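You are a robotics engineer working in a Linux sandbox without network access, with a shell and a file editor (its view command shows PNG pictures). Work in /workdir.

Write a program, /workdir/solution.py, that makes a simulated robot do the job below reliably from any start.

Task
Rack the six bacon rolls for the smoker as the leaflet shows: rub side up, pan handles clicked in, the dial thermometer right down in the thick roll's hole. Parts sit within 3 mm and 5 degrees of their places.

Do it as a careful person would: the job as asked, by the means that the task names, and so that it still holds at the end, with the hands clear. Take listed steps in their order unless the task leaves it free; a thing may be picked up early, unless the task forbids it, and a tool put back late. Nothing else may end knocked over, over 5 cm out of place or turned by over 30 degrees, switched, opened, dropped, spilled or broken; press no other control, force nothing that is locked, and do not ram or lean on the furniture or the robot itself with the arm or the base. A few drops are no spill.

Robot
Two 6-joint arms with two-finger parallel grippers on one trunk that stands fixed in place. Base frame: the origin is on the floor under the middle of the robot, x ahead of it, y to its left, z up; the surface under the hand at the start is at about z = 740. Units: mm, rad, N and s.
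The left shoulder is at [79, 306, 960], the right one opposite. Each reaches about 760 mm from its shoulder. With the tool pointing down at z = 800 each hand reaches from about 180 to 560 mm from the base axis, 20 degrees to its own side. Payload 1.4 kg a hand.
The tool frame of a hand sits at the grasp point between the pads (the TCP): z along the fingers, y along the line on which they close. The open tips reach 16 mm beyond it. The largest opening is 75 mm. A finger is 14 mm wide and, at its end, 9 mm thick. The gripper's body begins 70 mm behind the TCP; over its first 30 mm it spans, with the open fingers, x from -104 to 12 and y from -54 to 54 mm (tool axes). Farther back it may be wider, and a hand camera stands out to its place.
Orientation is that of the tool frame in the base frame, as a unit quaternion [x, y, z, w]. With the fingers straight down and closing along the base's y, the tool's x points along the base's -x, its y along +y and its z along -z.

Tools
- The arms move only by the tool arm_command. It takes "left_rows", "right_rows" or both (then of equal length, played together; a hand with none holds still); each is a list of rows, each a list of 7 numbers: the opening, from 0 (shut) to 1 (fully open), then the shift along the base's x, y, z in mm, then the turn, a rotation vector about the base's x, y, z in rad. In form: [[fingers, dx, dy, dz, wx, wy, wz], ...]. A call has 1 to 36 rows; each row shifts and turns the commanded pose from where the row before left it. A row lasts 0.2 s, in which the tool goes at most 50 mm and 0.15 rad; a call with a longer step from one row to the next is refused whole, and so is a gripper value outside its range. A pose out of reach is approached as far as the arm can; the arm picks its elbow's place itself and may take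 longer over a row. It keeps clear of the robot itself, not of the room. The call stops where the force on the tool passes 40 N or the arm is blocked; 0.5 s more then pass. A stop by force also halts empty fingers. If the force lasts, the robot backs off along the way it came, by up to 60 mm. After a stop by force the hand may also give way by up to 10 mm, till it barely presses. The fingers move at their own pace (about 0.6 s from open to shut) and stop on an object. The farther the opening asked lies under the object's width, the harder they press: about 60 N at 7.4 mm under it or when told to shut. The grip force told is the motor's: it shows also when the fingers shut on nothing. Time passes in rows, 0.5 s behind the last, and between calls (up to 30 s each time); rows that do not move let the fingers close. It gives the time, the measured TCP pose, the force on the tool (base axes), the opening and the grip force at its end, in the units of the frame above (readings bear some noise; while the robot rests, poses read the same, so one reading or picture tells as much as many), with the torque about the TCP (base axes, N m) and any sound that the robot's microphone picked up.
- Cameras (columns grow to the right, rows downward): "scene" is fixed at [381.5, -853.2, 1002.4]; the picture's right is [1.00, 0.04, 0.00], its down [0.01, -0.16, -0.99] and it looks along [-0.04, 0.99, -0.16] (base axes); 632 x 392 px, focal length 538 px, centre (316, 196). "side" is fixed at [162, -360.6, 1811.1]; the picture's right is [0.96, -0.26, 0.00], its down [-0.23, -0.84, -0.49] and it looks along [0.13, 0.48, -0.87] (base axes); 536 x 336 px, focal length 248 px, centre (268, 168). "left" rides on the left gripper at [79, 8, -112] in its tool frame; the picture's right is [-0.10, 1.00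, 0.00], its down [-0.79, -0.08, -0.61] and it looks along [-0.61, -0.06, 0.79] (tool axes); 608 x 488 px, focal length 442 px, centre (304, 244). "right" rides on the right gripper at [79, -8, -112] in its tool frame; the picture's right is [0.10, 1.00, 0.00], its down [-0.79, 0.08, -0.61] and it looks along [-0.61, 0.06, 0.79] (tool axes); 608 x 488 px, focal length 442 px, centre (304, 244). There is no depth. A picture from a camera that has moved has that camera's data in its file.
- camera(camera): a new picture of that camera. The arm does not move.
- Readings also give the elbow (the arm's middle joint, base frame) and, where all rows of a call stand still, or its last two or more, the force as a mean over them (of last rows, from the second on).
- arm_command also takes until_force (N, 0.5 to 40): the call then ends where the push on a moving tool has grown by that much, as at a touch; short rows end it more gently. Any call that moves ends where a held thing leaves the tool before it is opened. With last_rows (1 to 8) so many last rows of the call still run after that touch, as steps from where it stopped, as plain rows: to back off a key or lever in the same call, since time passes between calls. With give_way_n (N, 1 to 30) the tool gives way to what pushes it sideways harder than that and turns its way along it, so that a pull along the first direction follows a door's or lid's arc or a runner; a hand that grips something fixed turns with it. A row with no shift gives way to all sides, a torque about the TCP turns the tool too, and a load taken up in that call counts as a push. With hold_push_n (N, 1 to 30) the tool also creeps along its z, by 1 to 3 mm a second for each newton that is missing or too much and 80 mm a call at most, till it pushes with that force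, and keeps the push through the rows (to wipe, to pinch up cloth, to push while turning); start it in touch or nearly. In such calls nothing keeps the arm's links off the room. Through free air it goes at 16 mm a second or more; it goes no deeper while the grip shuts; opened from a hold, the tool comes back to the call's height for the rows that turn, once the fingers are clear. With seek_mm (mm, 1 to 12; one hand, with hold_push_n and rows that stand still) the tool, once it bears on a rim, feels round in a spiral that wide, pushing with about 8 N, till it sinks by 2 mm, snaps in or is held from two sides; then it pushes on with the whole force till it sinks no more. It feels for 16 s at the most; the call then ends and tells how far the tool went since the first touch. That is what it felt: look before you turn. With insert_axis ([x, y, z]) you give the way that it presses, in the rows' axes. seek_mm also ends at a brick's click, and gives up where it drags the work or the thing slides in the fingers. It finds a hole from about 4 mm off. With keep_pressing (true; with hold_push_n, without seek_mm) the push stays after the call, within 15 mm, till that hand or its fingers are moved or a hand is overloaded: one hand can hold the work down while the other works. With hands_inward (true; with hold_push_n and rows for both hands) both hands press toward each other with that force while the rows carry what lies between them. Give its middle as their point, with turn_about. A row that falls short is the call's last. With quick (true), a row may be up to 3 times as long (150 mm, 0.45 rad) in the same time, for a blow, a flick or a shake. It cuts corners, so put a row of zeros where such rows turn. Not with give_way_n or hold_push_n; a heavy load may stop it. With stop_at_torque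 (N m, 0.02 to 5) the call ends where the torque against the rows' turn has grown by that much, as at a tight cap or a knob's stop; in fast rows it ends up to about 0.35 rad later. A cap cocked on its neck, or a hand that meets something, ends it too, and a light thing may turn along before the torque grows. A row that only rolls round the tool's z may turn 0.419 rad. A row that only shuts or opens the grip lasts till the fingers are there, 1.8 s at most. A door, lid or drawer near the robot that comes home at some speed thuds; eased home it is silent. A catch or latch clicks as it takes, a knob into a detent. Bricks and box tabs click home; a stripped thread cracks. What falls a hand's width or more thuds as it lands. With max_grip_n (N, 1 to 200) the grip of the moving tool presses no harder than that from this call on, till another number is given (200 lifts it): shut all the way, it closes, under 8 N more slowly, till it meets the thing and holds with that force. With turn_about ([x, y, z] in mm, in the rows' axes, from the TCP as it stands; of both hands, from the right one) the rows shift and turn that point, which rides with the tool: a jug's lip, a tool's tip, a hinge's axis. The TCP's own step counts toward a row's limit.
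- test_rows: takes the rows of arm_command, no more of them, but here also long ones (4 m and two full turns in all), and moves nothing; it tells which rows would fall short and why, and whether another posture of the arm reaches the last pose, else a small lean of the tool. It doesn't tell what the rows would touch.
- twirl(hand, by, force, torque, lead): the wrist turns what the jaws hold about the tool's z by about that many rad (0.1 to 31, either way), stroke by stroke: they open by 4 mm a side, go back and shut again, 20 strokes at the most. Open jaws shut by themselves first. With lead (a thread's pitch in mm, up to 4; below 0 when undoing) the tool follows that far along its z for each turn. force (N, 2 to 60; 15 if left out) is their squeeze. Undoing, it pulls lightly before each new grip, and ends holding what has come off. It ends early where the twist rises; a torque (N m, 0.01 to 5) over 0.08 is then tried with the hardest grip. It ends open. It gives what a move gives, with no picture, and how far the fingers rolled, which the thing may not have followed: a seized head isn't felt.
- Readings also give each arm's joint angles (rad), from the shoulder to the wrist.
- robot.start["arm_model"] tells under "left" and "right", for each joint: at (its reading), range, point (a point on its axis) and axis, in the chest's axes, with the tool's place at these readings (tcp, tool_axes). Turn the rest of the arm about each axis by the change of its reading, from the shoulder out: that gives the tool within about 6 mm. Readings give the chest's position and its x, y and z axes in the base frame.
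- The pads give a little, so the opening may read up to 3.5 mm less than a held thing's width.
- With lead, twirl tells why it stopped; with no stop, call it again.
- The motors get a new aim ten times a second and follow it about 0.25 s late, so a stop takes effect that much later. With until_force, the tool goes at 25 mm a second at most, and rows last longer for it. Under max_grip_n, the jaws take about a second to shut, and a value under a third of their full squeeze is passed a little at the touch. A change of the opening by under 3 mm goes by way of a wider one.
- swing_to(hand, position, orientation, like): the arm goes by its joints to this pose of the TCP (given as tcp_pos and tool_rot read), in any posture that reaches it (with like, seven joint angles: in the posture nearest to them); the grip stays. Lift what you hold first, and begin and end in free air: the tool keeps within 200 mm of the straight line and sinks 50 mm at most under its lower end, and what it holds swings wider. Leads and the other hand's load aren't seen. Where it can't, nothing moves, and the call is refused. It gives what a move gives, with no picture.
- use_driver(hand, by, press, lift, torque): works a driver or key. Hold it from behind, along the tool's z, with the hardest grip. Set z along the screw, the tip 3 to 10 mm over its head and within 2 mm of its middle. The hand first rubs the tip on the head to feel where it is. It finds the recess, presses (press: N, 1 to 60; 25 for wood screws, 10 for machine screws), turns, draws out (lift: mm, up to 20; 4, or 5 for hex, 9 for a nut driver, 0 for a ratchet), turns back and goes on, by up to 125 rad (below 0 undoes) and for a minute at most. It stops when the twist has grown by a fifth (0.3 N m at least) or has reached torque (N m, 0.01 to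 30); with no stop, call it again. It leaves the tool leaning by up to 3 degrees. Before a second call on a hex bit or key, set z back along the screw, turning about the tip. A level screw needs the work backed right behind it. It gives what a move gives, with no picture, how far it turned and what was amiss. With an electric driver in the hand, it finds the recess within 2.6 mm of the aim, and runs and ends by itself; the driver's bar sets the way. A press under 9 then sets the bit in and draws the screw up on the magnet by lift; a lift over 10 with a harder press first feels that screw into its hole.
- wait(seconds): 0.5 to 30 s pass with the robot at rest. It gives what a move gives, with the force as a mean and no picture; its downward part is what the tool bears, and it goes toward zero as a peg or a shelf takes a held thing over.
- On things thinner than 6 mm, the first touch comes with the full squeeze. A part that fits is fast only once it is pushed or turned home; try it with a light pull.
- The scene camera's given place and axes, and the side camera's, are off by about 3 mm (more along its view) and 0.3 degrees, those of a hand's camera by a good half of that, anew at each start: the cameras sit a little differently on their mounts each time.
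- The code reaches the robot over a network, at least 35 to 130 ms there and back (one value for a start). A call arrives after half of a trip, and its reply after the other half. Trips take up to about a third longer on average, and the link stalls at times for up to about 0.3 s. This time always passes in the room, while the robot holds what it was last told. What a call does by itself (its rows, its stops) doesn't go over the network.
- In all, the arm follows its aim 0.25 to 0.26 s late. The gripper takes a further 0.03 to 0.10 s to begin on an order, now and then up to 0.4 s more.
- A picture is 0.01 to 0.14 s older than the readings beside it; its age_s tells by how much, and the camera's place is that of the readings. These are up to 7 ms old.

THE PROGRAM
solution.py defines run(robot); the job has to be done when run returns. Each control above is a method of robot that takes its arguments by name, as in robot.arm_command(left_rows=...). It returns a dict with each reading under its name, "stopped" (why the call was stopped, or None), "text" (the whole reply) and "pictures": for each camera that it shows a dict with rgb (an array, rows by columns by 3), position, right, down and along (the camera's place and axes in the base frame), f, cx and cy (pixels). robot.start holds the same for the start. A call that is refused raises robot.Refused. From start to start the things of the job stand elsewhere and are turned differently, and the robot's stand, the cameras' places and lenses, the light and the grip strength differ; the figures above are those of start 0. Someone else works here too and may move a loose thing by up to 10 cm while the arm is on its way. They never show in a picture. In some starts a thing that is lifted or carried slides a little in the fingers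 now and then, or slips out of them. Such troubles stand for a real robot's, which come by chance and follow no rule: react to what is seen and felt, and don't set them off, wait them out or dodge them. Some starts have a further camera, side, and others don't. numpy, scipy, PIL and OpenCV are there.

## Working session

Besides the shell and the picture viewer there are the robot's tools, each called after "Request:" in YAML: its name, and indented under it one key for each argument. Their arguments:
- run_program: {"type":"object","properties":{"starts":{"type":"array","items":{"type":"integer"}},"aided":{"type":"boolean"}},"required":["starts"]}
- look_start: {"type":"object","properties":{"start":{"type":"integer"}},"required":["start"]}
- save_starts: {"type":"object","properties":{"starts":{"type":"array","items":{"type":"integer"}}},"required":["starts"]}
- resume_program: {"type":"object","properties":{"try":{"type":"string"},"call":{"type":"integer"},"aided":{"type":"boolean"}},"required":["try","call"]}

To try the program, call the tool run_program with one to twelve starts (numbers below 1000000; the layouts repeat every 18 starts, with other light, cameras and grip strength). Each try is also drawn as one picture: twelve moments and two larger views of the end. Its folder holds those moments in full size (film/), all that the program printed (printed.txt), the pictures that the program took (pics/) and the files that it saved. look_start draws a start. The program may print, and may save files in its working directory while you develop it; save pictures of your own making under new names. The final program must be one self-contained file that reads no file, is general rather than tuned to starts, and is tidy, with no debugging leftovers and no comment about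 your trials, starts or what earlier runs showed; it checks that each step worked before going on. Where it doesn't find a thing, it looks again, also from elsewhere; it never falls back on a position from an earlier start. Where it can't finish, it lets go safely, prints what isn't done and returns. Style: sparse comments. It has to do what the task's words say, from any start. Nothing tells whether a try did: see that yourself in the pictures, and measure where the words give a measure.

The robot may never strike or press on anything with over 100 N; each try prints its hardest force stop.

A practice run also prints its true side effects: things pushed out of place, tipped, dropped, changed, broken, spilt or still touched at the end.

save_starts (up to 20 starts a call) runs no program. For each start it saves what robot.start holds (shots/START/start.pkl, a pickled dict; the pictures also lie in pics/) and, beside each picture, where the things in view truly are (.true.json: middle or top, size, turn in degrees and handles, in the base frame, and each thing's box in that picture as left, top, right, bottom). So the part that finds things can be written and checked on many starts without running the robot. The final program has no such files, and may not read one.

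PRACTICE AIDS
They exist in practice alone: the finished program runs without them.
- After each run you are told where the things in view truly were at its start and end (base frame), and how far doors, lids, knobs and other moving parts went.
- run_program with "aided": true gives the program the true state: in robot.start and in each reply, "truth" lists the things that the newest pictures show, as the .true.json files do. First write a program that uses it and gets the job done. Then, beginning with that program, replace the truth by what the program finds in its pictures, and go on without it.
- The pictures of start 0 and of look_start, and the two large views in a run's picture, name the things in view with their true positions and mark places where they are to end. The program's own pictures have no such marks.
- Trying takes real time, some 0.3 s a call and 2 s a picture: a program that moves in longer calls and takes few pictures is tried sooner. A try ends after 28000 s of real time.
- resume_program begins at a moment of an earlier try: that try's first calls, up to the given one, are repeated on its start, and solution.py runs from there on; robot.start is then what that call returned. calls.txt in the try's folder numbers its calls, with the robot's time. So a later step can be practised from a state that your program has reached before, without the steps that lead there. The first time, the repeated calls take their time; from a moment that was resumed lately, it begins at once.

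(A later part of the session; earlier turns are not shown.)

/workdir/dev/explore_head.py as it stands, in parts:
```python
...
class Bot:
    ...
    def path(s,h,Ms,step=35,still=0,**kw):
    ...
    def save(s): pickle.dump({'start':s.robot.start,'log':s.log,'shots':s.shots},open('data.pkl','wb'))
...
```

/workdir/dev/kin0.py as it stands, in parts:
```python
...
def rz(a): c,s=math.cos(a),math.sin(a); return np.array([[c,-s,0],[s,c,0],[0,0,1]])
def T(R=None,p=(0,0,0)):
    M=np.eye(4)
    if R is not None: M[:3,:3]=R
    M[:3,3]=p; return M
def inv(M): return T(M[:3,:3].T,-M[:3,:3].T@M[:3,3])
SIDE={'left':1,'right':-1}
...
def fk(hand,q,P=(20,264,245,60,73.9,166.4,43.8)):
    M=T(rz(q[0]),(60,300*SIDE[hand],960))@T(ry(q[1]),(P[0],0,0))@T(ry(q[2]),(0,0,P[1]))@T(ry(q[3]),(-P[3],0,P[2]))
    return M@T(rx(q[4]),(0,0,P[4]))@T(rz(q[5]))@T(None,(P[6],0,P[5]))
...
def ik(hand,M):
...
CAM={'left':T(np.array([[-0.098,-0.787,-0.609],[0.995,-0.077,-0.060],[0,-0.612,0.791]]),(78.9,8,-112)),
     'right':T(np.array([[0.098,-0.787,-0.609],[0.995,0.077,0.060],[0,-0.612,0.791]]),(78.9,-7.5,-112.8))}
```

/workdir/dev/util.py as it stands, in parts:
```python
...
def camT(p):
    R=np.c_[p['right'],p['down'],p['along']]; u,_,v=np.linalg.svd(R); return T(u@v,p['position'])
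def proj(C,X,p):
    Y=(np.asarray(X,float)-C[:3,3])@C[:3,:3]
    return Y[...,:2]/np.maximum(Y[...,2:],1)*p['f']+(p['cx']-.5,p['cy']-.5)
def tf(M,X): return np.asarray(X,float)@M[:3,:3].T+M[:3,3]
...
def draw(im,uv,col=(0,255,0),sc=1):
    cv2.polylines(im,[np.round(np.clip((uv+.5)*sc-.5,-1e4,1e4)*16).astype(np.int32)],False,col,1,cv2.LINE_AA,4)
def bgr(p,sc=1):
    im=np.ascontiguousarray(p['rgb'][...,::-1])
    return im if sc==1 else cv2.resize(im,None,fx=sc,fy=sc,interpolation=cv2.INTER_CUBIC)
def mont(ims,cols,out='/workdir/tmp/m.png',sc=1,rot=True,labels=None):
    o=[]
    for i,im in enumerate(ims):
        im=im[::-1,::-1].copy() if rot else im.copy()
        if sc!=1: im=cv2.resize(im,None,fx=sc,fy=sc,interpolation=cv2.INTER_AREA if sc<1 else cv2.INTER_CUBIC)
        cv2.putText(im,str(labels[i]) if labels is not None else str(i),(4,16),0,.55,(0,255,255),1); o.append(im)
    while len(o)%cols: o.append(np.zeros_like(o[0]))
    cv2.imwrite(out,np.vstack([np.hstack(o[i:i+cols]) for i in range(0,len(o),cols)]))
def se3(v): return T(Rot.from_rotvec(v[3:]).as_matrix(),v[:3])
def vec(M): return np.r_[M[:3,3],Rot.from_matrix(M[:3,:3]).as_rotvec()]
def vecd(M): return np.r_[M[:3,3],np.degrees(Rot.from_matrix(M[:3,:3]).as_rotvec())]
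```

View /workdir/tmp/m.png

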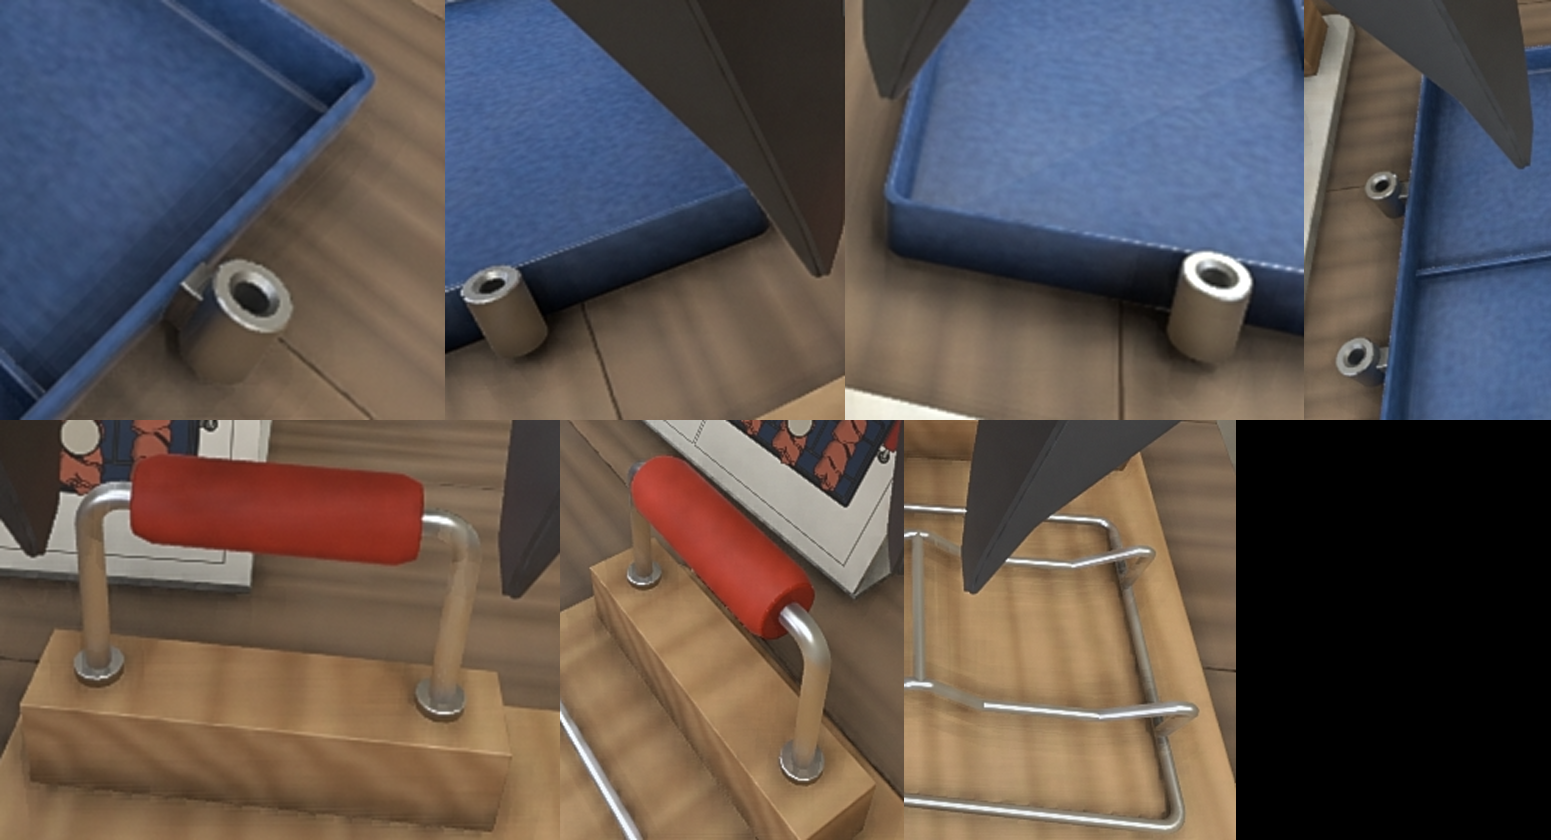

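```bash
cd /workdir; cat > tmp/g.py <<'E'
import sys; sys.path.insert(0,'dev')
from util import *
d=pickle.load(open('runs/005_start4/data.pkl','rb'))
S=d['shots']
# finger masks from the variation over pictures
ims=[]
for h in SIDE:
    A=np.array([p['rgb'] for p in S if p['cam']==h]).astype(np.float32)
    sat=(A.max(-1)-A.min(-1)); mx=np.percentile(A.max(-1),85,axis=0); r=np.percentile(A[...,0]-A[...,2],85,axis=0)
    m=((r<14)&(mx<150)).astype(np.uint8); m=cv2.morphologyEx(m,cv2.MORPH_CLOSE,np.ones((7,7),np.uint8))
    np.save(f'tmp/mask_{h}.npy',m)
    im=np.median(A,0).astype(np.uint8)[...,::-1].copy()
    cs,_=cv2.findContours(m,cv2.RETR_EXTERNAL,cv2.CHAIN_APPROX_NONE); cv2.drawContours(im,cs,-1,(0,255,0))
    for c in cs:
        if len(c)>300: print(h,cv2.approxPolyDP(c,2,True)[:,0].tolist())
    C=inv(CAM[h]); p=S[0]
    for s in (-1,1):
        uv=proj(CAM[h],[[0,s*37.5,16],[0,s*37.5,0]],p); draw(im,uv,(0,0,255)); print(uv)
    ims.append(im)
mont(ims,2,rot=False,sc=1.3)
E
python3 tmp/g.py
```

```text
left [[607, 320], [475, 223], [430, 173], [426, 173], [422, 182], [425, 238], [448, 391], [330, 401], [319, 410], [321, 454], [317, 456], [197, 460], [195, 451], [198, 221], [190, 195], [184, 194], [146, 245], [3, 380], [0, 380], [0, 428], [25, 450], [57, 487], [607, 487]]
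[[194.31 206.45]
 [184.39 234.15]]
[[414.66 188.01]
 [425.09 214.91]]
right [[0, 315], [0, 487], [519, 487], [522, 478], [537, 461], [557, 456], [562, 446], [570, 445], [573, 439], [588, 433], [604, 416], [607, 416], [607, 378], [604, 378], [588, 358], [457, 238], [423, 192], [418, 193], [426, 214], [427, 226], [423, 227], [418, 235], [415, 252], [410, 254], [409, 453], [286, 447], [284, 437], [287, 402], [280, 394], [266, 390], [170, 385], [160, 382], [180, 250], [182, 212], [178, 211], [176, 194], [184, 177], [181, 170], [134, 219]]
[[191.31 186.66]
 [180.83 213.31]]
[[410.82 205.07]
 [420.52 232.52]]
```

View /workdir/tmp/m.png

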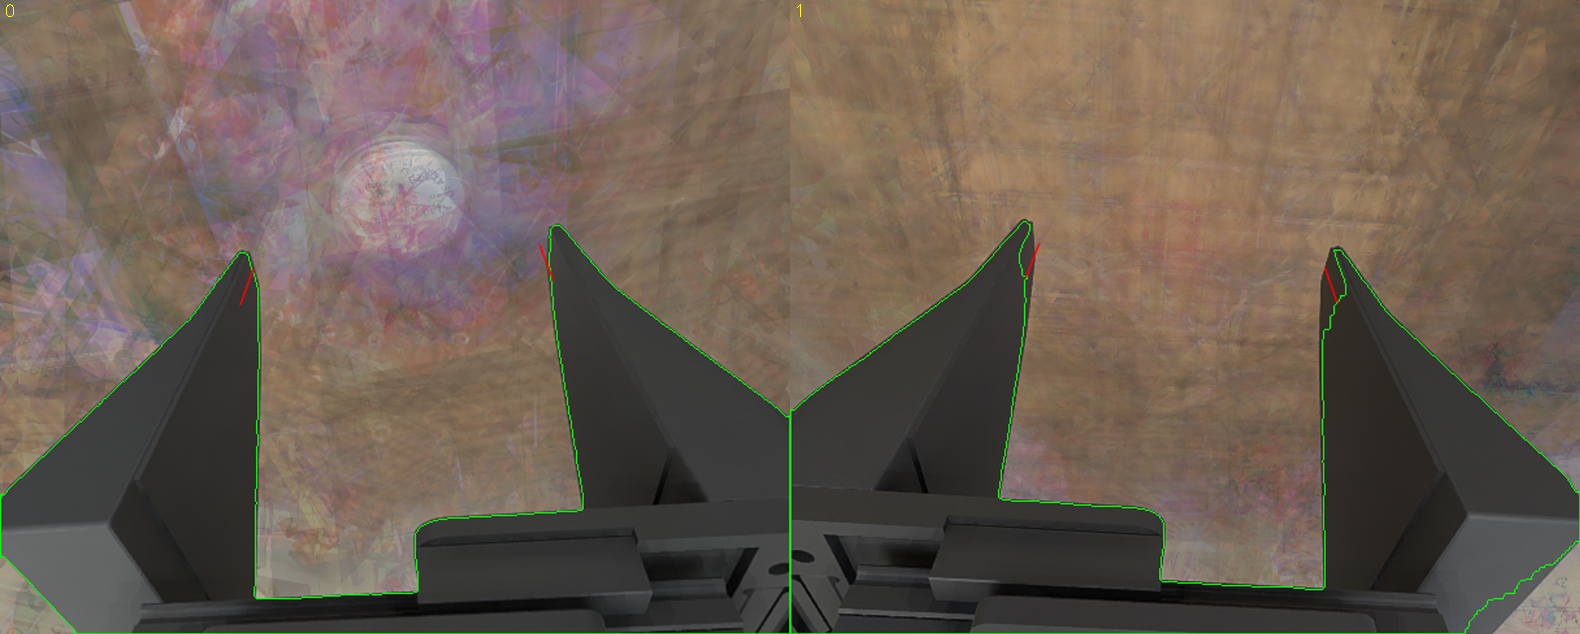

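```bash
cd /workdir; cat > dev/sfm.py <<'E'
from util import *
from scipy.optimize import least_squares
from scipy.sparse import lil_matrix
MASK={h:cv2.dilate(np.load(f'/workdir/tmp/mask_{h}.npy'),np.ones((25,25),np.uint8)) for h in SIDE}
def feats(p,C,z=750,res=0.7):
    """SIFT on the view rectified to the table; returns pixel places, table places, descriptors"""
    c=C[:3,3]; a=C[:3,2]; m=c+a*(z-c[2])/a[2]; x0,y0=m[0]-330,m[1]-330; n=int(660/res)
    X=np.stack(np.meshgrid(np.arange(n)*res+x0,np.arange(n)*res+y0,indexing='ij')+[np.full((n,n),z)] if False else [*np.meshgrid(np.arange(n)*res+x0,np.arange(n)*res+y0,indexing='ij'),np.full((n,n),z)],-1)
    uv=proj(C,X,p).astype(np.float32)
    g=cv2.cvtColor(p['rgb'],cv2.COLOR_RGB2GRAY)
    W=cv2.remap(g,uv[...,0],uv[...,1],cv2.INTER_CUBIC,borderMode=cv2.BORDER_REPLICATE)
    ok=cv2.remap(1-MASK[p['cam']],uv[...,0],uv[...,1],cv2.INTER_NEAREST); ok=cv2.erode(ok,np.ones((9,9),np.uint8))
    sift=cv2.SIFT_create(3000,contrastThreshold=0.012,edgeThreshold=8,enable_precise_upscale=True); k=sift.detect(W,ok)
    u={}
    for q in k: q.angle=0; u[q.pt]=q
    k,D=sift.compute(W,list(u.values()))
    P=np.array([(q.pt[1]*res+x0,q.pt[0]*res+y0,z) for q in k]); D=np.sqrt(D/D.sum(1,keepdims=True))
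    return proj(C,P,p),P,D
def rays(C,uv,p):
    d=np.c_[(uv-(p['cx']-.5,p['cy']-.5))/p['f'],np.ones(len(uv))]@C[:3,:3].T
    return d/np.linalg.norm(d,axis=1,keepdims=True)
def match(F,gate=70):
    M=[]
    for i in range(len(F)):
        for j in range(i):
            s=F[i][2]@F[j][2].T; dd=np.linalg.norm(F[i][1][:,None,:2]-F[j][1][None,:,:2],axis=2); s[dd>gate]=0
            a=s.argmax(1); b=s.argmax(0); so=np.partition(s,-2,axis=1); d1=np.sqrt(2-2*so[:,-1].clip(0,1)); d2=np.sqrt(2-2*so[:,-2].clip(0,1))
            k=np.where((b[a]==np.arange(len(a)))&(d1<0.72*d2)&(d1<0.45))[0]
            if len(k)>=10: M+=[(i,j,*F[i][0][q],*F[j][0][a[q]]) for q in k]
    return np.array(M)
E
cat > tmp/h.py <<'E'
import sys; sys.path.insert(0,'dev')
from sfm import *
import time; t=time.time()
d=pickle.load(open('runs/005_start4/data.pkl','rb')); S=d['shots']
F=[feats(p,camT(p)) for p in S]; print([len(f[0]) for f in F],time.time()-t)
M=match(F); np.save('tmp/M4.npy',M); print(len(M),time.time()-t)
print([int(((M[:,0]==i)|(M[:,1]==i)).sum()) for i in range(len(S))])
E
python3 tmp/h.py
```

```text
[1407, 750, 1395, 1211, 1118, 1503, 863, 799, 1182, 509, 810, 826, 651, 317, 747, 1232, 721, 726, 1977, 2010, 1458, 1547, 1271, 1424, 1376, 2058, 2039, 1596, 1858, 1504, 537, 372, 798, 1203, 722] 42.78434181213379
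12524 117.69260430335999
[1341, 863, 854, 891, 864, 756, 549, 462, 539, 409, 382, 529, 370, 197, 237, 819, 835, 241, 1463, 1196, 1164, 1267, 257, 1273, 1052, 1457, 1000, 670, 823, 527, 345, 244, 341, 684, 147]
```

```bash
cd /workdir; cat > tmp/i.py <<'E'
import sys; sys.path.insert(0,'dev')
from sfm import *
d=pickle.load(open('runs/005_start4/data.pkl','rb')); S=d['shots']; M=np.load('tmp/M4.npy')
I,J=M[:,0].astype(int),M[:,1].astype(int); p=S[0]
a=np.c_[(M[:,2:4]-(303.5,243.5))/442.2,np.ones(len(M))]; b=np.c_[(M[:,4:6]-(303.5,243.5))/442.2,np.ones(len(M))]
C0=[camT(p) for p in S]; Q=[ik(p['cam'],c@inv(CAM[p['cam']])) for p,c in zip(S,C0)]
def tri(Cs):
    Cs=np.array(Cs); u=np.einsum('nij,nj->ni',Cs[I,:3,:3],a); v=np.einsum('nij,nj->ni',Cs[J,:3,:3],b)
    u/=np.linalg.norm(u,axis=1)[:,None]; v/=np.linalg.norm(v,axis=1)[:,None]
    w=Cs[J,:3,3]-Cs[I,:3,3]; n=np.cross(u,v); nn=np.linalg.norm(n,axis=1)
    e=(w*n).sum(1)/nn; t=(np.cross(w,v)*n).sum(1)/nn**2
    X=Cs[I,:3,3]+u*t[:,None]
    pl=lambda z:(Cs[I,:3,3]+u*((z-Cs[I,2,3])/u[:,2])[:,None]-Cs[J,:3,3]-v*((z-Cs[J,2,3])/v[:,2])[:,None])[:,:2]
    Y=Cs[I,:3,3]+u*((745-Cs[I,2,3])/u[:,2])[:,None]
    return e,X,pl,Y
def cams(x):
    o=[]
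    for k,p in enumerate(S):
        h=p['cam']; y=x[:6] if h=='left' else x[6:12]
        o.append(fk(h,Q[k]+y*0.01)@CAM[h]@se3(x[12+6*k:18+6*k]*[1,1,1,.01,.01,.01] if len(x)>12 else np.zeros(6)))
    return o
def inb(Y,c,sx,sy): return (abs(Y[:,0]-c[0])<sx)&(abs(Y[:,1]-c[1])<sy)
x=np.zeros(12)
for it,sc in enumerate([10,4,2,1,1,.5,.4]):
    e,X,pl,Y=tri(cams(x))
    on=inb(Y,(377,-309),150,130)|inb(Y,(378,344),150,110); tb=~(inb(Y,(377,-309),175,150)|inb(Y,(378,344),175,135)|inb(Y,(365,42),135,135)|(Y[:,0]>570)|(Y[:,0]<200)|(Y[:,1]<-480))
    z=np.where(on,750,740.); use=on|tb
    if it>2: use&=np.linalg.norm(pl(z),axis=1)<sc*4
    if it==3: x=np.r_[x,np.zeros(6*len(S))]
    def f(x):
        e,X,pl,Y=tri(cams(x)); r=np.r_[e,pl(z)[use].ravel()]/sc
        r=np.sign(r)*np.sqrt(np.log1p(r*r))
        return np.r_[r,x[:12]/3,x[12:]/(np.tile([2,2,2,1,1,1],len(S)) if len(x)>12 else 1)]
    x=least_squares(f,x,max_nfev=12).x
    e,X,pl,Y=tri(cams(x)); print(sc,np.median(abs(e)),np.median(np.linalg.norm(pl(z)[use],axis=1)),use.sum(),np.degrees(x[:12]*.01))
Cs=cams(x); pickle.dump(Cs,open('tmp/C4.pkl','wb'))
for k,p in enumerate(S):
    h=p['cam']; E=inv(C0[k]@inv(CAM[h]))@Cs[k]@inv(CAM[h])
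    print(k,h,vecd(E),np.degrees(ik(h,Cs[k]@inv(CAM[h]))-Q[k]),x[12+6*k:18+6*k])
E
time python3 tmp/i.py
```

```text
10 1.489816721581442 6.288085543713027 5231 [-1.53  0.18  2.5  -6.01 -0.82  3.49 -1.8   0.64  0.82  0.48 -1.16 -1.48]
4 1.4369037153228332 6.367250227345895 5464 [-1.92  0.4   2.07 -5.84 -1.    3.37 -2.07  1.24  0.33  0.85 -1.03 -1.49]
2 1.384821869663106 6.629786222063842 5512 [-2.11  0.39  1.5  -5.36 -1.05  3.35 -2.26  1.22  0.29  0.89 -1.05 -1.54]
1 0.2571010008576733 1.306151684208469 1621 [-3.58  2.11  1.66 -6.13  0.15  2.24 -1.72  1.23  1.87  0.06 -0.16 -0.63]
1 0.2848014689299753 1.0977377026296715 2480 [-3.9   2.5   2.21 -7.42  0.86  2.07 -1.69  0.48  3.   -0.95  0.05 -0.63]
0.5 0.26562726206623327 0.8088564439207702 2090 [-4.1   2.18  3.47 -8.52  1.02  1.72 -1.31  0.3   3.44 -1.39  0.35 -0.49]
0.4 0.25714617531316697 0.7252528661728284 1945 [-4.04  1.76  4.47 -9.29  1.13  1.65 -1.08  0.36  3.38 -1.43  0.61 -0.39]
0 right [ 4.18 -0.04 16.09  0.09  1.82  0.75] [-0.1   0.43  3.58 -2.2   0.2   0.68] [ 5.06  0.54  3.26 -0.95  0.18  0.32]
1 right [ 5.22 -3.51 14.72 -0.09  1.71  0.95] [-0.8   0.76  2.78 -1.83  0.12  0.19] [ 2.2   2.4   2.73 -1.15  0.13  0.74]
2 right [ 3.33  7.45 15.01 -1.8   1.64  0.65] [ 0.2   0.78  2.93 -1.25 -0.09  1.01] [ 3.39  5.19  4.34 -0.7   0.38  0.57]
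3 right [-4.51 13.22 16.26 -2.71 -0.01  0.35] [ 0.58  0.05  3.79 -1.06  0.01  1.15] [ 1.09  6.8   6.18 -0.97  0.47  0.07]
4 right [-3.61 14.82 11.57 -1.72 -0.04  1.  ] [ 0.58 -1.    3.77 -1.15  0.33  1.31] [ 0.57 10.03  3.6   0.03 -0.61 -0.55]
5 right [ -1.29 -10.04  17.5    1.29   0.65   0.91] [-1.29  0.14  4.04 -2.79  0.62 -0.44] [-0.08 -0.93  3.66 -1.3   0.6   0.72]
6 right [-12.92 -12.45  18.18   1.5   -0.2    0.62] [-2.33 -0.78  5.17 -2.72  0.35 -1.86] [-5.42  2.92  4.75  0.33  1.32  0.46]
7 right [-14.47 -13.45  19.75   1.95  -0.47   0.41] [-2.97 -0.66  4.81 -2.63  0.28 -2.26] [-2.82  5.62  6.96  0.85  0.41  0.63]
8 right [10.66 -1.71  9.99  0.85  1.64  0.35] [ 0.07  1.03  2.16 -1.6   0.94  0.42] [ 2.5   5.56  3.81 -1.2   0.09 -0.68]
9 right [11.72 -8.1  10.84  0.32  2.26  0.68] [-1.22  0.76  2.01 -0.53  0.41 -0.53] [-1.27  4.51 -0.16 -0.16  0.25  0.16]
10 right [14.24 -5.24  7.04  1.06  1.75  0.29] [-0.56  0.59  2.13 -1.01  0.93 -0.24] [ 0.75  5.56  2.8  -0.99  0.03 -0.78]
11 right [10.48 11.92 11.42 -1.77  1.44  0.89] [-0.29  0.2   2.97 -0.9   0.41  0.43] [ 1.68  5.08  1.56 -0.3   0.04  0.14]
12 right [ -3.7  -18.72  13.76   1.95   0.37   0.52] [-2.03  0.12  3.26 -1.7   0.64 -1.37] [-2.68  4.52  2.8  -0.64  0.5   0.42]
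13 right [ 13.41 -16.97  15.6    0.97   2.26   0.81] [-1.63 -1.85  7.43 -3.22  0.67 -0.79] [-4.66 -4.76 -3.89  0.1  -0.22  0.11]
14 right [ 18.34 -15.98   9.32   2.07   1.92  -0.21] [-1.27  0.17  3.35 -1.41  1.25 -1.18] [-3.31  0.94 -0.1  -0.37 -0.33 -1.64]
15 right [20.52  5.81  8.96 -0.79  2.45  0.77] [-0.64 -0.52  4.07 -1.05  0.94 -0.28] [ 4.01  2.96 -2.61  0.65  0.3  -0.4 ]
16 right [13.11 19.36 12.3  -2.24  0.98  1.33] [-0.79 -1.66  6.31 -2.11  0.65  0.1 ] [ 8.9   3.12 -0.31  0.12  0.07  0.63]
17 right [  0.5  -25.1   20.15   3.56   0.42   0.45] [-1.88  0.24  4.18 -1.79  1.72 -0.81] [-5.89 -0.68  5.38 -0.83 -1.98 -0.95]
18 right [10.58 -7.5  23.01 -0.68  3.64  0.8 ] [-1.34  0.97  4.46 -1.73  0.24 -0.53] [-1.34 -3.9   4.96  2.06  1.01  1.  ]
19 right [13.61  5.14 21.01 -2.56  2.54  0.84] [-0.73  0.53  4.57 -1.45  0.27 -0.12] [ 3.11 -2.54  4.79  0.86  1.78  1.38]
20 right [ 15.57 -14.2   16.28   0.83   3.93   0.53] [-1.91  2.41  1.19  0.33  0.24 -1.27] [-5.53  2.66  3.65  2.83  0.51  0.14]
21 left [-29.95 -13.74  24.9   -1.36  -4.35   5.64] [-4.09  0.26  4.67 -9.51  0.41  1.5 ] [-1.31  2.36 -6.45 -1.6   2.02  1.43]
22 left [-30.81   6.2   25.49  -2.45  -2.98   6.58] [-3.54  0.64  4.19 -8.71  1.17  2.76] [ 0.66  2.43 -8.06 -0.54  0.4   1.81]
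23 left [ -3.78 -26.24  24.13   2.75  -3.61   5.73] [-3.16  0.6   3.85 -9.17  0.09  2.31] [ 5.43  6.69 -3.38 -3.49  0.14 -0.09]
24 left [-21.13 -21.36  21.81   0.61  -4.6    5.24] [-4.39  2.36  1.61 -8.62 -0.11  0.86] [ 1.09 12.04  5.23 -2.21  2.43  1.09]
25 left [-22.76 -17.12  36.44   0.86  -2.89   5.91] [ -3.92   1.22   6.69 -10.55   1.67   2.  ] [-0.52 -6.88  3.06  0.41 -1.12 -0.33]
26 left [-33.25   0.15  33.95  -0.77  -2.82   6.1 ] [-3.96  2.09  5.37 -9.49  2.    2.26] [-0.66 -3.88  4.66 -0.47 -2.4  -0.61]
27 left [-28.98  20.92  30.8   -1.99  -1.6    6.01] [-4.11  2.87  4.09 -8.42  1.75  2.03] [ 1.83 -2.84  5.51 -1.72 -2.47 -0.73]
28 left [ -1.12 -24.2   36.15   2.14  -1.47   6.14] [ -4.2    1.89   5.75 -10.32   1.22   1.78] [ 0.68 -4.33  3.5   0.69 -0.14  0.52]
29 left [ 19.8  -13.27  35.5    1.99   0.19   5.93] [-4.66  2.6   4.99 -9.93  0.59  1.1 ] [-1.16 -5.81  4.64 -0.42  1.31  0.96]
30 left [-20.38 -32.45  41.47   0.9   -2.35   6.42] [-4.72  2.96  4.56 -9.47  1.89  1.71] [-4.01 -2.99  7.03  1.27 -2.32 -0.13]
31 left [ -7.45 -36.4   36.23   1.75  -2.91   6.16] [ -4.1   -1.72  11.07 -12.41   1.49   2.02] [-0.35 -6.29 -5.13 -0.02 -0.96  0.25]
32 left [  2.78 -33.41  26.08   3.32  -2.94   3.1 ] [-3.86  3.28  2.67 -9.05  1.01 -0.06] [-2.67  1.25  7.49 -0.06  2.28 -2.29]
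33 left [-24.66 -14.64  38.73  -0.42  -2.75   6.  ] [ -4.57   0.32   6.44 -10.1    1.11   0.73] [-7.38  2.66  0.36 -0.24  0.47 -0.4 ]
34 left [ 30.01 -23.02  28.2    4.49   0.36   5.29] [ -3.4    1.02   5.95 -10.44   1.94   2.4 ] [ 4.38  1.86  1.59  0.77 -0.98 -0.59]
real	2m55.730s
user	3m15.785s
sys	0m6.643s
```

```bash
cd /workdir; cat > dev/geo.py <<'E'
from util import *
from scipy.ndimage import gaussian_filter1d, maximum_filter1d
MASK={h:cv2.dilate(np.load(f'/workdir/tmp/mask_{h}.npy'),np.ones((13,13),np.uint8)) for h in SIDE}
# samples: P(3) t(3) r side kind n1(3) n2(3)
def seg(a,b,n,r=0,kind=0,n1=(0,0,1),n2=None,trim=.08):
    a,b=np.array(a,float),np.array(b,float); s=np.linspace(trim,1-trim,n)[:,None]; t=(b-a)/np.linalg.norm(b-a)
    return np.c_[a+s*(b-a),np.tile([*t,r,kind,*n1,*(n1 if n2 is None else n2)],(n,1))]
def circ(c,R,n,kind=0,n1=(0,0,1)):
    a=np.arange(n)*2*np.pi/n; e=np.c_[np.cos(a),np.sin(a),0*a]
    return np.c_[c+R*e,-e[:,1],e[:,0],0*a,np.tile([0,kind,*n1,*n1],(n,1))]
# kinds: 0 edge seen if n1 or n2 faces; 1 silhouette edge (exactly one faces); 2 tube; 3 edge seen only if both face
def box(x,y,z0,z1,n,c=(0,0),foot=True,top=1,trim=.08):
    o=[]; K=[(x,-y),(x,y),(-x,y),(-x,-y)]; N=[(1,0,0),(0,1,0),(-1,0,0),(0,-1,0)]
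    for i in range(4):
        a,b=np.add(K[i],c),np.add(K[(i+1)%4],c)
        o.append(seg((*a,z1),(*b,z1),n,0,top,(0,0,1),N[i],trim))
        if foot: o.append(seg((*a,z0),(*b,z0),n,0,0,N[i],trim=trim))
    return np.vstack(o)
def pan(g):
    o=[box(g['px'],g['py'],g['pz0'],g['pz'],16)]
    for sx in (-1,1):
        for sy in (-1,1):
            c=np.array([sx*g['sx'],sy*g['sy'],g['sz']]); o+=[circ(c,g['sR'],12)]
    return np.vstack(o)
def rack(g):
    X,Y=g['rx'],g['ry']; r=2; o=[]
    for s in (-1,1):
        o+=[seg((s*X,-Y,2),(s*X,Y,2),16,r,2),seg((-X,s*Y,2),(X,s*Y,2),8,r,2),seg((-g['wx'],s*g['cp']/2,g['wz']),(g['wx'],s*g['cp']/2,g['wz']),6,r,2,trim=.15)]
        for k in (-1,0,1):
            y=k*g['cp']; x=s*g['wx']; f=g['cf']
            o+=[seg((x,y-f,g['cz']),(x,y+f,g['cz']),4,r,2,trim=.15)]+[seg((x,y+u*f,g['cz']),(x,y+u*g['cp']/2,g['wz']),3,r,2,trim=.25) for u in (-1,1)]
    return np.vstack(o)
def handle(g):
    o=[seg((0,-g['hl'],g['hz']),(0,g['hl'],g['hz']),10,g['hr'],2)]
    for s in (-1,1):
        o+=[seg((0,s*g['hy'],g['hc']+4),(0,s*g['hy'],g['hz']-8),8,g['lr'],2),circ((0,s*g['hy'],g['hc']),g['cR'],10)]
    return np.vstack(o)
G=dict(px=123,py=125,pz0=0,pz=18,sx=40,sy=138,sz=30,sR=8.5,rx=55,ry=119,wx=28,wz=25,cp=78,cf=16,cz=12,hl=30,hz=72,hr=9.5,hy=40,hc=24,lr=3,cR=6,bx=136,by=75,bw=12,bl=52,bz=36,rbz=10,mbz=10)
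def rboard(g): return np.vstack([box(165,140,0,g['rbz'],12,foot=False)]+[box(g['bw'],g['bl'],10,g['bz'],5,(g['bx'],s*g['by']),foot=False,top=0) for s in (-1,1)])
def mboard(g): return box(165,122.5,0,g['mbz'],12,foot=False)
def view(A,M,p):
    """A: samples, M: object in camera. returns uv, normal, half width, visible"""
    X=tf(M,A[:,:3]); t=A[:,3:6]@M[:3,:3].T; z=np.maximum(X[:,2:],1); uv=X[:,:2]/z*p['f']+(p['cx']-.5,p['cy']-.5)
    d=t[:,:2]-X[:,:2]/z*t[:,2:]; L=np.linalg.norm(d,axis=1); n=np.c_[d[:,1],-d[:,0]]/L[:,None]
    e=inv(M)[:3,3]-A[:,:3]; e/=np.linalg.norm(e,axis=1)[:,None]; f1=(e*A[:,8:11]).sum(1); f2=(e*A[:,11:14]).sum(1); k=A[:,7]
    vis=np.select([k==0,k==1,k==3],[(f1>.08)|(f2>.08),f1*f2<0,(f1>.05)&(f2>.05)],True)&(L>.3)&(X[:,2]>30)
    return uv,n,A[:,6]*p['f']/z[:,0],vis
def profiles(p,uv,n,w,tube,D,sig=0.7):
    im=p['F']; W=int(D+np.ceil(w.max())+4); s=np.arange(-W,W+.1,.5); t=np.c_[-n[:,1],n[:,0]]; pr=0
    for k in (-1.5,0,1.5):
        q=(uv[:,None]+s[None,:,None]*n[:,None]+k*t[:,None]).astype(np.float32)
        pr=pr+cv2.remap(im,q[...,0],q[...,1],cv2.INTER_LINEAR,borderMode=cv2.BORDER_REPLICATE)/3
    bad=cv2.remap(MASK[p['cam']],q[...,0],q[...,1],cv2.INTER_NEAREST,borderValue=1)>0
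    g=np.linalg.norm(gaussian_filter1d(pr,sig*2,axis=1,order=1),axis=2)*2; g[bad]=0
    g=np.sqrt(g+1)-1
    d=np.arange(-D,D+.1,.5); f=lambda o:cv2.remap(g.astype(np.float32),((d[None]+o[:,None]+W)*2).astype(np.float32),np.tile(np.arange(len(uv),dtype=np.float32)[:,None],(1,len(d))),cv2.INTER_LINEAR)
    a,b=f(w),f(-w); return d,np.where(tube[:,None],np.sqrt(a*b),a)
def prep(p):
    x=p['rgb'].astype(np.float32); l=x.mean(2)+12
    p['F']=np.dstack([np.log(l)*40,(x[...,0]-x[...,2])/l*90,(x[...,0]+x[...,2]-2*x[...,1])/l*45]).astype(np.float32)
def peaks(d,R,sig):
    Rw=R*np.exp(-.5*(d/sig)**2); k=Rw.argmax(1).clip(1,len(d)-2); i=np.arange(len(R))
    for _ in range(3): k=(k+np.where(R[i,k+1]>R[i,k],1,np.where(R[i,k-1]>R[i,k],-1,0))).clip(1,len(d)-2)
    a,b,c=R[i,k-1],R[i,k],R[i,k+1]; ok=(b>=a)&(b>=c)&(b>.5)
    return d[k]+.25*(a-c)/np.minimum(a-2*b+c,-1e-6),b*ok
def inside(p,uv):
    u=np.round(uv).astype(int); ok=(u[:,0]>3)&(u[:,0]<604)&(u[:,1]>3)&(u[:,1]<484); ok[ok]=MASK[p['cam']][u[ok,1],u[ok,0]]==0; return ok
def place(A,M):
    B=A.copy(); B[:,:3]=tf(M,A[:,:3])
    for c in (3,8,11): B[:,c:c+3]=A[:,c:c+3]@M[:3,:3].T
    return B
def search(p,A,C,sig,D=40,rng=np.random.default_rng(0)):
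    uv,n,w,vis=view(A,inv(C),p); ok=vis&inside(p,uv); A=A[ok]; uv,n,w=uv[ok],n[ok],w[ok]
    if len(A)<10: return C
    J=np.stack([((view(A,inv(C@se3(e)),p)[0]-uv)*n).sum(1)*100 for e in np.diag(sig)*.01],1)
    d,R=profiles(p,uv,n,w,A[:,7]==2,D); R=R-gaussian_filter1d(R,16,axis=1)
    X=rng.normal(size=(3000,6))*.8; i=np.arange(len(A))
    for bl in (5,4,3,2,1.5,1,.7):
        Rb=gaussian_filter1d(maximum_filter1d(R,int(bl*2)+1,axis=1),bl,axis=1); Rb[:,[0,-1]]=0
        sc=Rb[i,np.round((X@J.T+D)*2).astype(int).clip(0,len(d)-1)].sum(1)-1.5*(X*X).sum(1)
        top=X[np.argsort(-sc)[:60]]; L=np.linalg.cholesky(np.linalg.inv(J.T@J/len(J)/bl**2*6+np.eye(6)*4))
        X=np.vstack([top,np.repeat(top,40,0)+rng.normal(size=(2400,6))@L.T])
    return C@se3(top[0]*sig)
def show(p,A,C,sc=1,col=(0,255,0),im=None):
    im=bgr(p,sc) if im is None else im; uv,n,w,vis=view(A,inv(C),p); t=np.c_[-n[:,1],n[:,0]]
    for k in np.where(vis&inside(p,uv))[0]:
        for s in ((-1,1) if w[k]>0 else (0,)): draw(im,np.array([uv[k]+s*w[k]*n[k]+u*t[k]*1.5 for u in (-1,1)]),col,sc)
    return im
E
cat > tmp/j.py <<'E'
import sys; sys.path.insert(0,'dev')
from geo import *
from scipy.optimize import least_squares
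d=pickle.load(open('runs/005_start4/data.pkl','rb')); S=d['shots']
for p in S: prep(p)
OB=[(pan,(365,42,740,0)),(rack,(279,-311,750,1)),(rack,(417,-308,750,1)),(handle,(511,-230,754,1)),(handle,(515,-380,754,1)),(rboard,(377,-309,740,1)),(mboard,(378,344,740,1))]
keys=list(G); g0=np.array([G[k] for k in keys],float); NG=len(keys); NO=3*len(OB)
def scene(x):
    g=dict(zip(keys,g0+x[:NG])); o=x[NG:NG+NO].reshape(-1,3)
    return np.vstack([place(f(g),T(rz(np.radians(c[3]+e[2])),(c[0]+e[0],c[1]+e[1],c[2]))) for (f,c),e in zip(OB,o)])
x=np.zeros(NG+NO); A=scene(x); C0=[camT(p) for p in S]
sig=np.array([6,6,6,.035,.035,.035])
Cs=[search(p,A,search(p,A,C,sig,45),sig/2,20) for p,C in zip(S,C0)]
sg=np.r_[np.where(np.isin(keys,['px','rx','ry','sz']),.3,4),.01,.01,.01,np.full(NO-3,.4)]
for it,s in enumerate([6,5,4,3,2.5,2,1.5,1.5,1.5]):
    A=scene(x); dA=[scene(x+e*.01) for e in np.eye(len(x))]; N=len(x)+6*len(S); H=np.zeros((N,N)); b=np.zeros(N); rs=[]
    H[range(len(x)),range(len(x))]+=1/sg**2; b[:len(x)]-=x/sg**2
    for k,p in enumerate(S):
        M=inv(Cs[k]); uv,n,w,vis=view(A,M,p); ok=vis&inside(p,uv); uv,n,w=uv[ok],n[ok],w[ok]
        ix=np.r_[:len(x),len(x)+6*k:len(x)+6*k+6]; e0=vec(inv(C0[k])@Cs[k]); H[ix[-6:],ix[-6:]]+=1/sig**2; b[ix[-6:]]-=e0/sig**2
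        if ok.sum()<5: continue
        e,q=peaks(*profiles(p,uv,n,w,A[ok,7]==2,12),s*1.5)
        J=np.stack([((view(B[ok],M,p)[0]-uv)*n).sum(1)*100 for B in dA]+[((view(A[ok],inv(Cs[k]@se3(v)),p)[0]-uv)*n).sum(1)*1e4 for v in np.eye(6)*1e-4],1)
        W=np.minimum(q,2)/2/(1+(e/(s/2))**2)**2/.5**2; H[np.ix_(ix,ix)]+=J.T@(J*W[:,None]); b[ix]+=J.T@(W*e); rs.append(np.median(abs(e)))
    dx=np.linalg.solve(H,b); x+=dx[:len(x)]; Cs=[C@se3(v) for C,v in zip(Cs,dx[len(x):].reshape(-1,6))]
print(np.array(rs)); print({k:round(float(v),1) for k,v in zip(keys,g0+x[:NG])}); print(x[NG:].reshape(-1,3))
pickle.dump((Cs,dict(zip(keys,g0+x[:NG]))),open('tmp/C4.pkl','wb')); A=scene(x); cov=np.sqrt(np.diag(np.linalg.inv(H)))[len(x):].reshape(-1,6)
for k,p in enumerate(S):
    h=p['cam']; Q=ik(h,C0[k]@inv(CAM[h])); E=Cs[k]@inv(CAM[h]); R=C0[k]@inv(CAM[h])
    print(k,h[0],E[:3,3]-R[:3,3],vecd(E@inv(R))[3:],np.degrees(ik(h,E)-Q),cov[k,:3].max().round(1))
idx=[0,3,7,10,14,20,22,23,25]
mont([show(S[i],A,Cs[i]) for i in idx],3,labels=idx)
E
time python3 tmp/j.py
```

```text
[0.17 0.18 0.16 0.19 0.18 0.19 0.23 0.29 0.24 0.22 0.2  0.19 0.26 0.21 0.14 0.17 0.25 0.16 0.32 0.24 0.17 0.25 0.15 0.38 0.29 0.15 0.14 0.1  0.21 0.24 0.04 0.15 0.86
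 0.93 0.57]
{'px': 122.9, 'py': 125.4, 'pz0': 0.3, 'pz': 22.6, 'sx': 40.1, 'sy': 137.9, 'sz': 28.8, 'sR': 7.7, 'rx': 55.1, 'ry': 119.4, 'wx': 27.1, 'wz': 25.2, 'cp': 78.2, 'cf': 16.3, 'cz': 11.8, 'hl': 30.0, 'hz': 71.8, 'hr': 9.5, 'hy': 40.1, 'hc': 24.0, 'lr': 3.0, 'cR': 5.8, 'bx': 136.2, 'by': 75.2, 'bw': 13.0, 'bl': 55.1, 'bz': 35.2, 'rbz': 9.0, 'mbz': 9.9}
[[-0.   -0.   -0.01]
 [ 0.01  0.28  0.47]
 [ 0.33  0.69  0.48]
 [ 0.6   0.19  0.33]
 [ 0.3  -0.13  0.51]
 [ 0.19  0.65  0.42]
 [ 0.14 -0.57  0.03]]
0 r [ 1.1   1.29 -1.67] [1.17 0.84 1.24] [-0.11  1.01 -0.49  0.4  -0.99 -1.44] 0.4
1 r [ 2.11  0.93 -0.95] [1.24 0.85 1.02] [-0.16  1.31 -1.25  0.85 -0.97 -1.38] 0.3
2 r [ 0.13  2.86 -2.72] [1.21 0.97 1.05] [ 0.06  0.77 -0.27  0.45 -1.1  -1.07] 0.4
3 r [-0.5   2.73 -3.95] [1.31 1.39 1.32] [-0.18  0.88 -0.35  0.78 -1.27 -1.52] 0.4
4 r [-0.08  4.02 -2.49] [1.44 0.67 1.17] [ 0.03  0.81 -0.43  0.83 -1.17 -1.23] 0.3
5 r [ 1.04 -0.66 -1.11] [1.03 0.94 1.21] [-0.47  1.38 -0.91  0.64 -0.85 -1.75] 0.4
6 r [-0.97 -0.37 -2.19] [0.97 1.18 1.51] [-0.57  1.33 -0.65  0.74 -0.87 -2.1 ] 0.4
7 r [-1.36 -2.34 -2.21] [0.76 1.81 1.32] [-1.03  1.25 -0.81  0.82 -0.96 -2.42] 0.3
8 r [-0.01  2.12 -2.96] [0.57 1.34 1.45] [ 0.18  1.64 -0.63  0.38 -0.78 -1.11] 0.3
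9 r [ 1.48  0.32 -1.26] [0.93 1.32 1.22] [-0.2   1.63 -1.94  1.67 -0.89 -1.41] 0.3
10 r [ 0.26  1.68 -2.95] [0.35 1.58 1.58] [ 0.1   1.69 -1.33  1.26 -0.75 -1.3 ] 0.3
11 r [-0.09  1.68 -2.44] [0.9  1.17 1.22] [-0.09  1.11 -1.04  1.24 -0.9  -1.28] 0.3
12 r [-0.04 -0.31 -1.04] [0.99 1.65 1.5 ] [-0.44  1.67 -1.92  1.79 -1.03 -1.91] 0.3
13 r [ 2.22 -1.81 -1.91] [0.57 1.58 1.13] [-0.4   3.62 -6.13  4.   -0.76 -1.54] 0.4
14 r [ 0.95 -1.92 -4.25] [-0.22  2.19  1.37] [-0.46  2.08 -2.59  2.6  -0.88 -1.62] 0.6
15 r [-0.27  1.25 -2.09] [0.12 1.29 1.38] [ 0.06  1.4  -1.92  2.02 -0.51 -1.26] 0.4
16 r [-0.43  0.13 -3.37] [0.61 1.4  1.17] [-0.27  1.54 -1.95  1.98 -0.81 -1.45] 0.2
17 r [ 0.45 -2.41 -2.47] [0.26 2.4  1.45] [-0.57  2.36 -3.44  3.03 -0.99 -1.94] 0.4
18 r [ 2.72 -6.97 -4.93] [-0.64  1.38  1.38] [-1.    0.47  0.61  0.35 -0.52 -2.38] 1.1
19 r [-0.66 -7.07 -2.5 ] [-0.47  1.54  1.22] [-0.89  0.17  0.35  1.11 -0.71 -2.09] 1.0
20 r [-4.42 -2.02 -5.53] [-2.49 -0.03  0.12] [ 1.08  1.03 -0.22  1.04  1.85  0.53] 1.1
21 l [ -1.45 -10.91   0.38] [-1.03 -4.64 -3.76] [-2.8  -3.23  3.89 -4.97 -1.99  1.05] 0.7
22 l [ -2.8  -10.8    3.43] [-0.45 -4.78 -3.4 ] [-2.8  -3.83  4.43 -4.88 -2.06  0.76] 0.6
23 l [-1.59 -4.46 -0.48] [-1.66 -4.   -3.69] [-1.54 -3.28  4.18 -4.94 -1.33  2.12] 0.7
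24 l [ -1.34 -10.29   1.76] [-0.86 -5.06 -3.29] [-3.01 -2.81  3.25 -4.88 -2.34  1.01] 0.6
25 l [ 0.22  2.79 -2.75] [ 1.68 -4.24 -3.62] [-0.61 -4.09  4.04 -4.51 -1.02  2.97] 1.2
26 l [ 0.74 -0.05  0.19] [ 1.66 -3.98 -3.54] [-0.94 -4.32  4.39 -4.46 -1.09  2.59] 0.9
27 l [ 0.02 -2.    3.56] [ 1.77 -3.82 -3.33] [-0.99 -4.4   4.5  -4.32 -1.25  2.41] 1.3
28 l [-0.72  2.14 -3.02] [ 2.12 -4.31 -3.72] [-0.87 -3.78  3.77 -4.49 -1.45  2.8 ] 1.7
29 l [ 8.11 -1.42  2.8 ] [ 2.4  -2.06 -3.89] [-1.8   0.16 -1.32 -1.16 -1.98  2.1 ] 3.0
30 l [ 4.44 -0.27  3.03] [ 2.06 -1.36 -3.47] [-1.23 -1.41  1.38 -1.93 -1.75  2.13] 5.9
31 l [ 6.71 -3.7  -1.18] [ 0.92 -1.2  -3.61] [-1.01  1.35 -2.49  0.01 -1.02  2.6 ] 4.2
32 l [ 3.43 -4.85  4.85] [-0.27 -1.3  -1.21] [-0.48 -0.53  0.   -0.83  0.46  0.58] 5.7
33 l [-0.46  2.74 -4.08] [-0.96 -4.32 -1.25] [ 0.8  -3.74  7.42 -7.43  1.39  1.87] 1.2
34 l [ 8.89 -1.97  2.77] [ 0.29 -1.98 -2.  ] [-0.33  0.2  -0.96 -1.45 -0.34  1.73] 5.9
real	0m19.531s
user	0m26.003s
sys	0m1.294s
```

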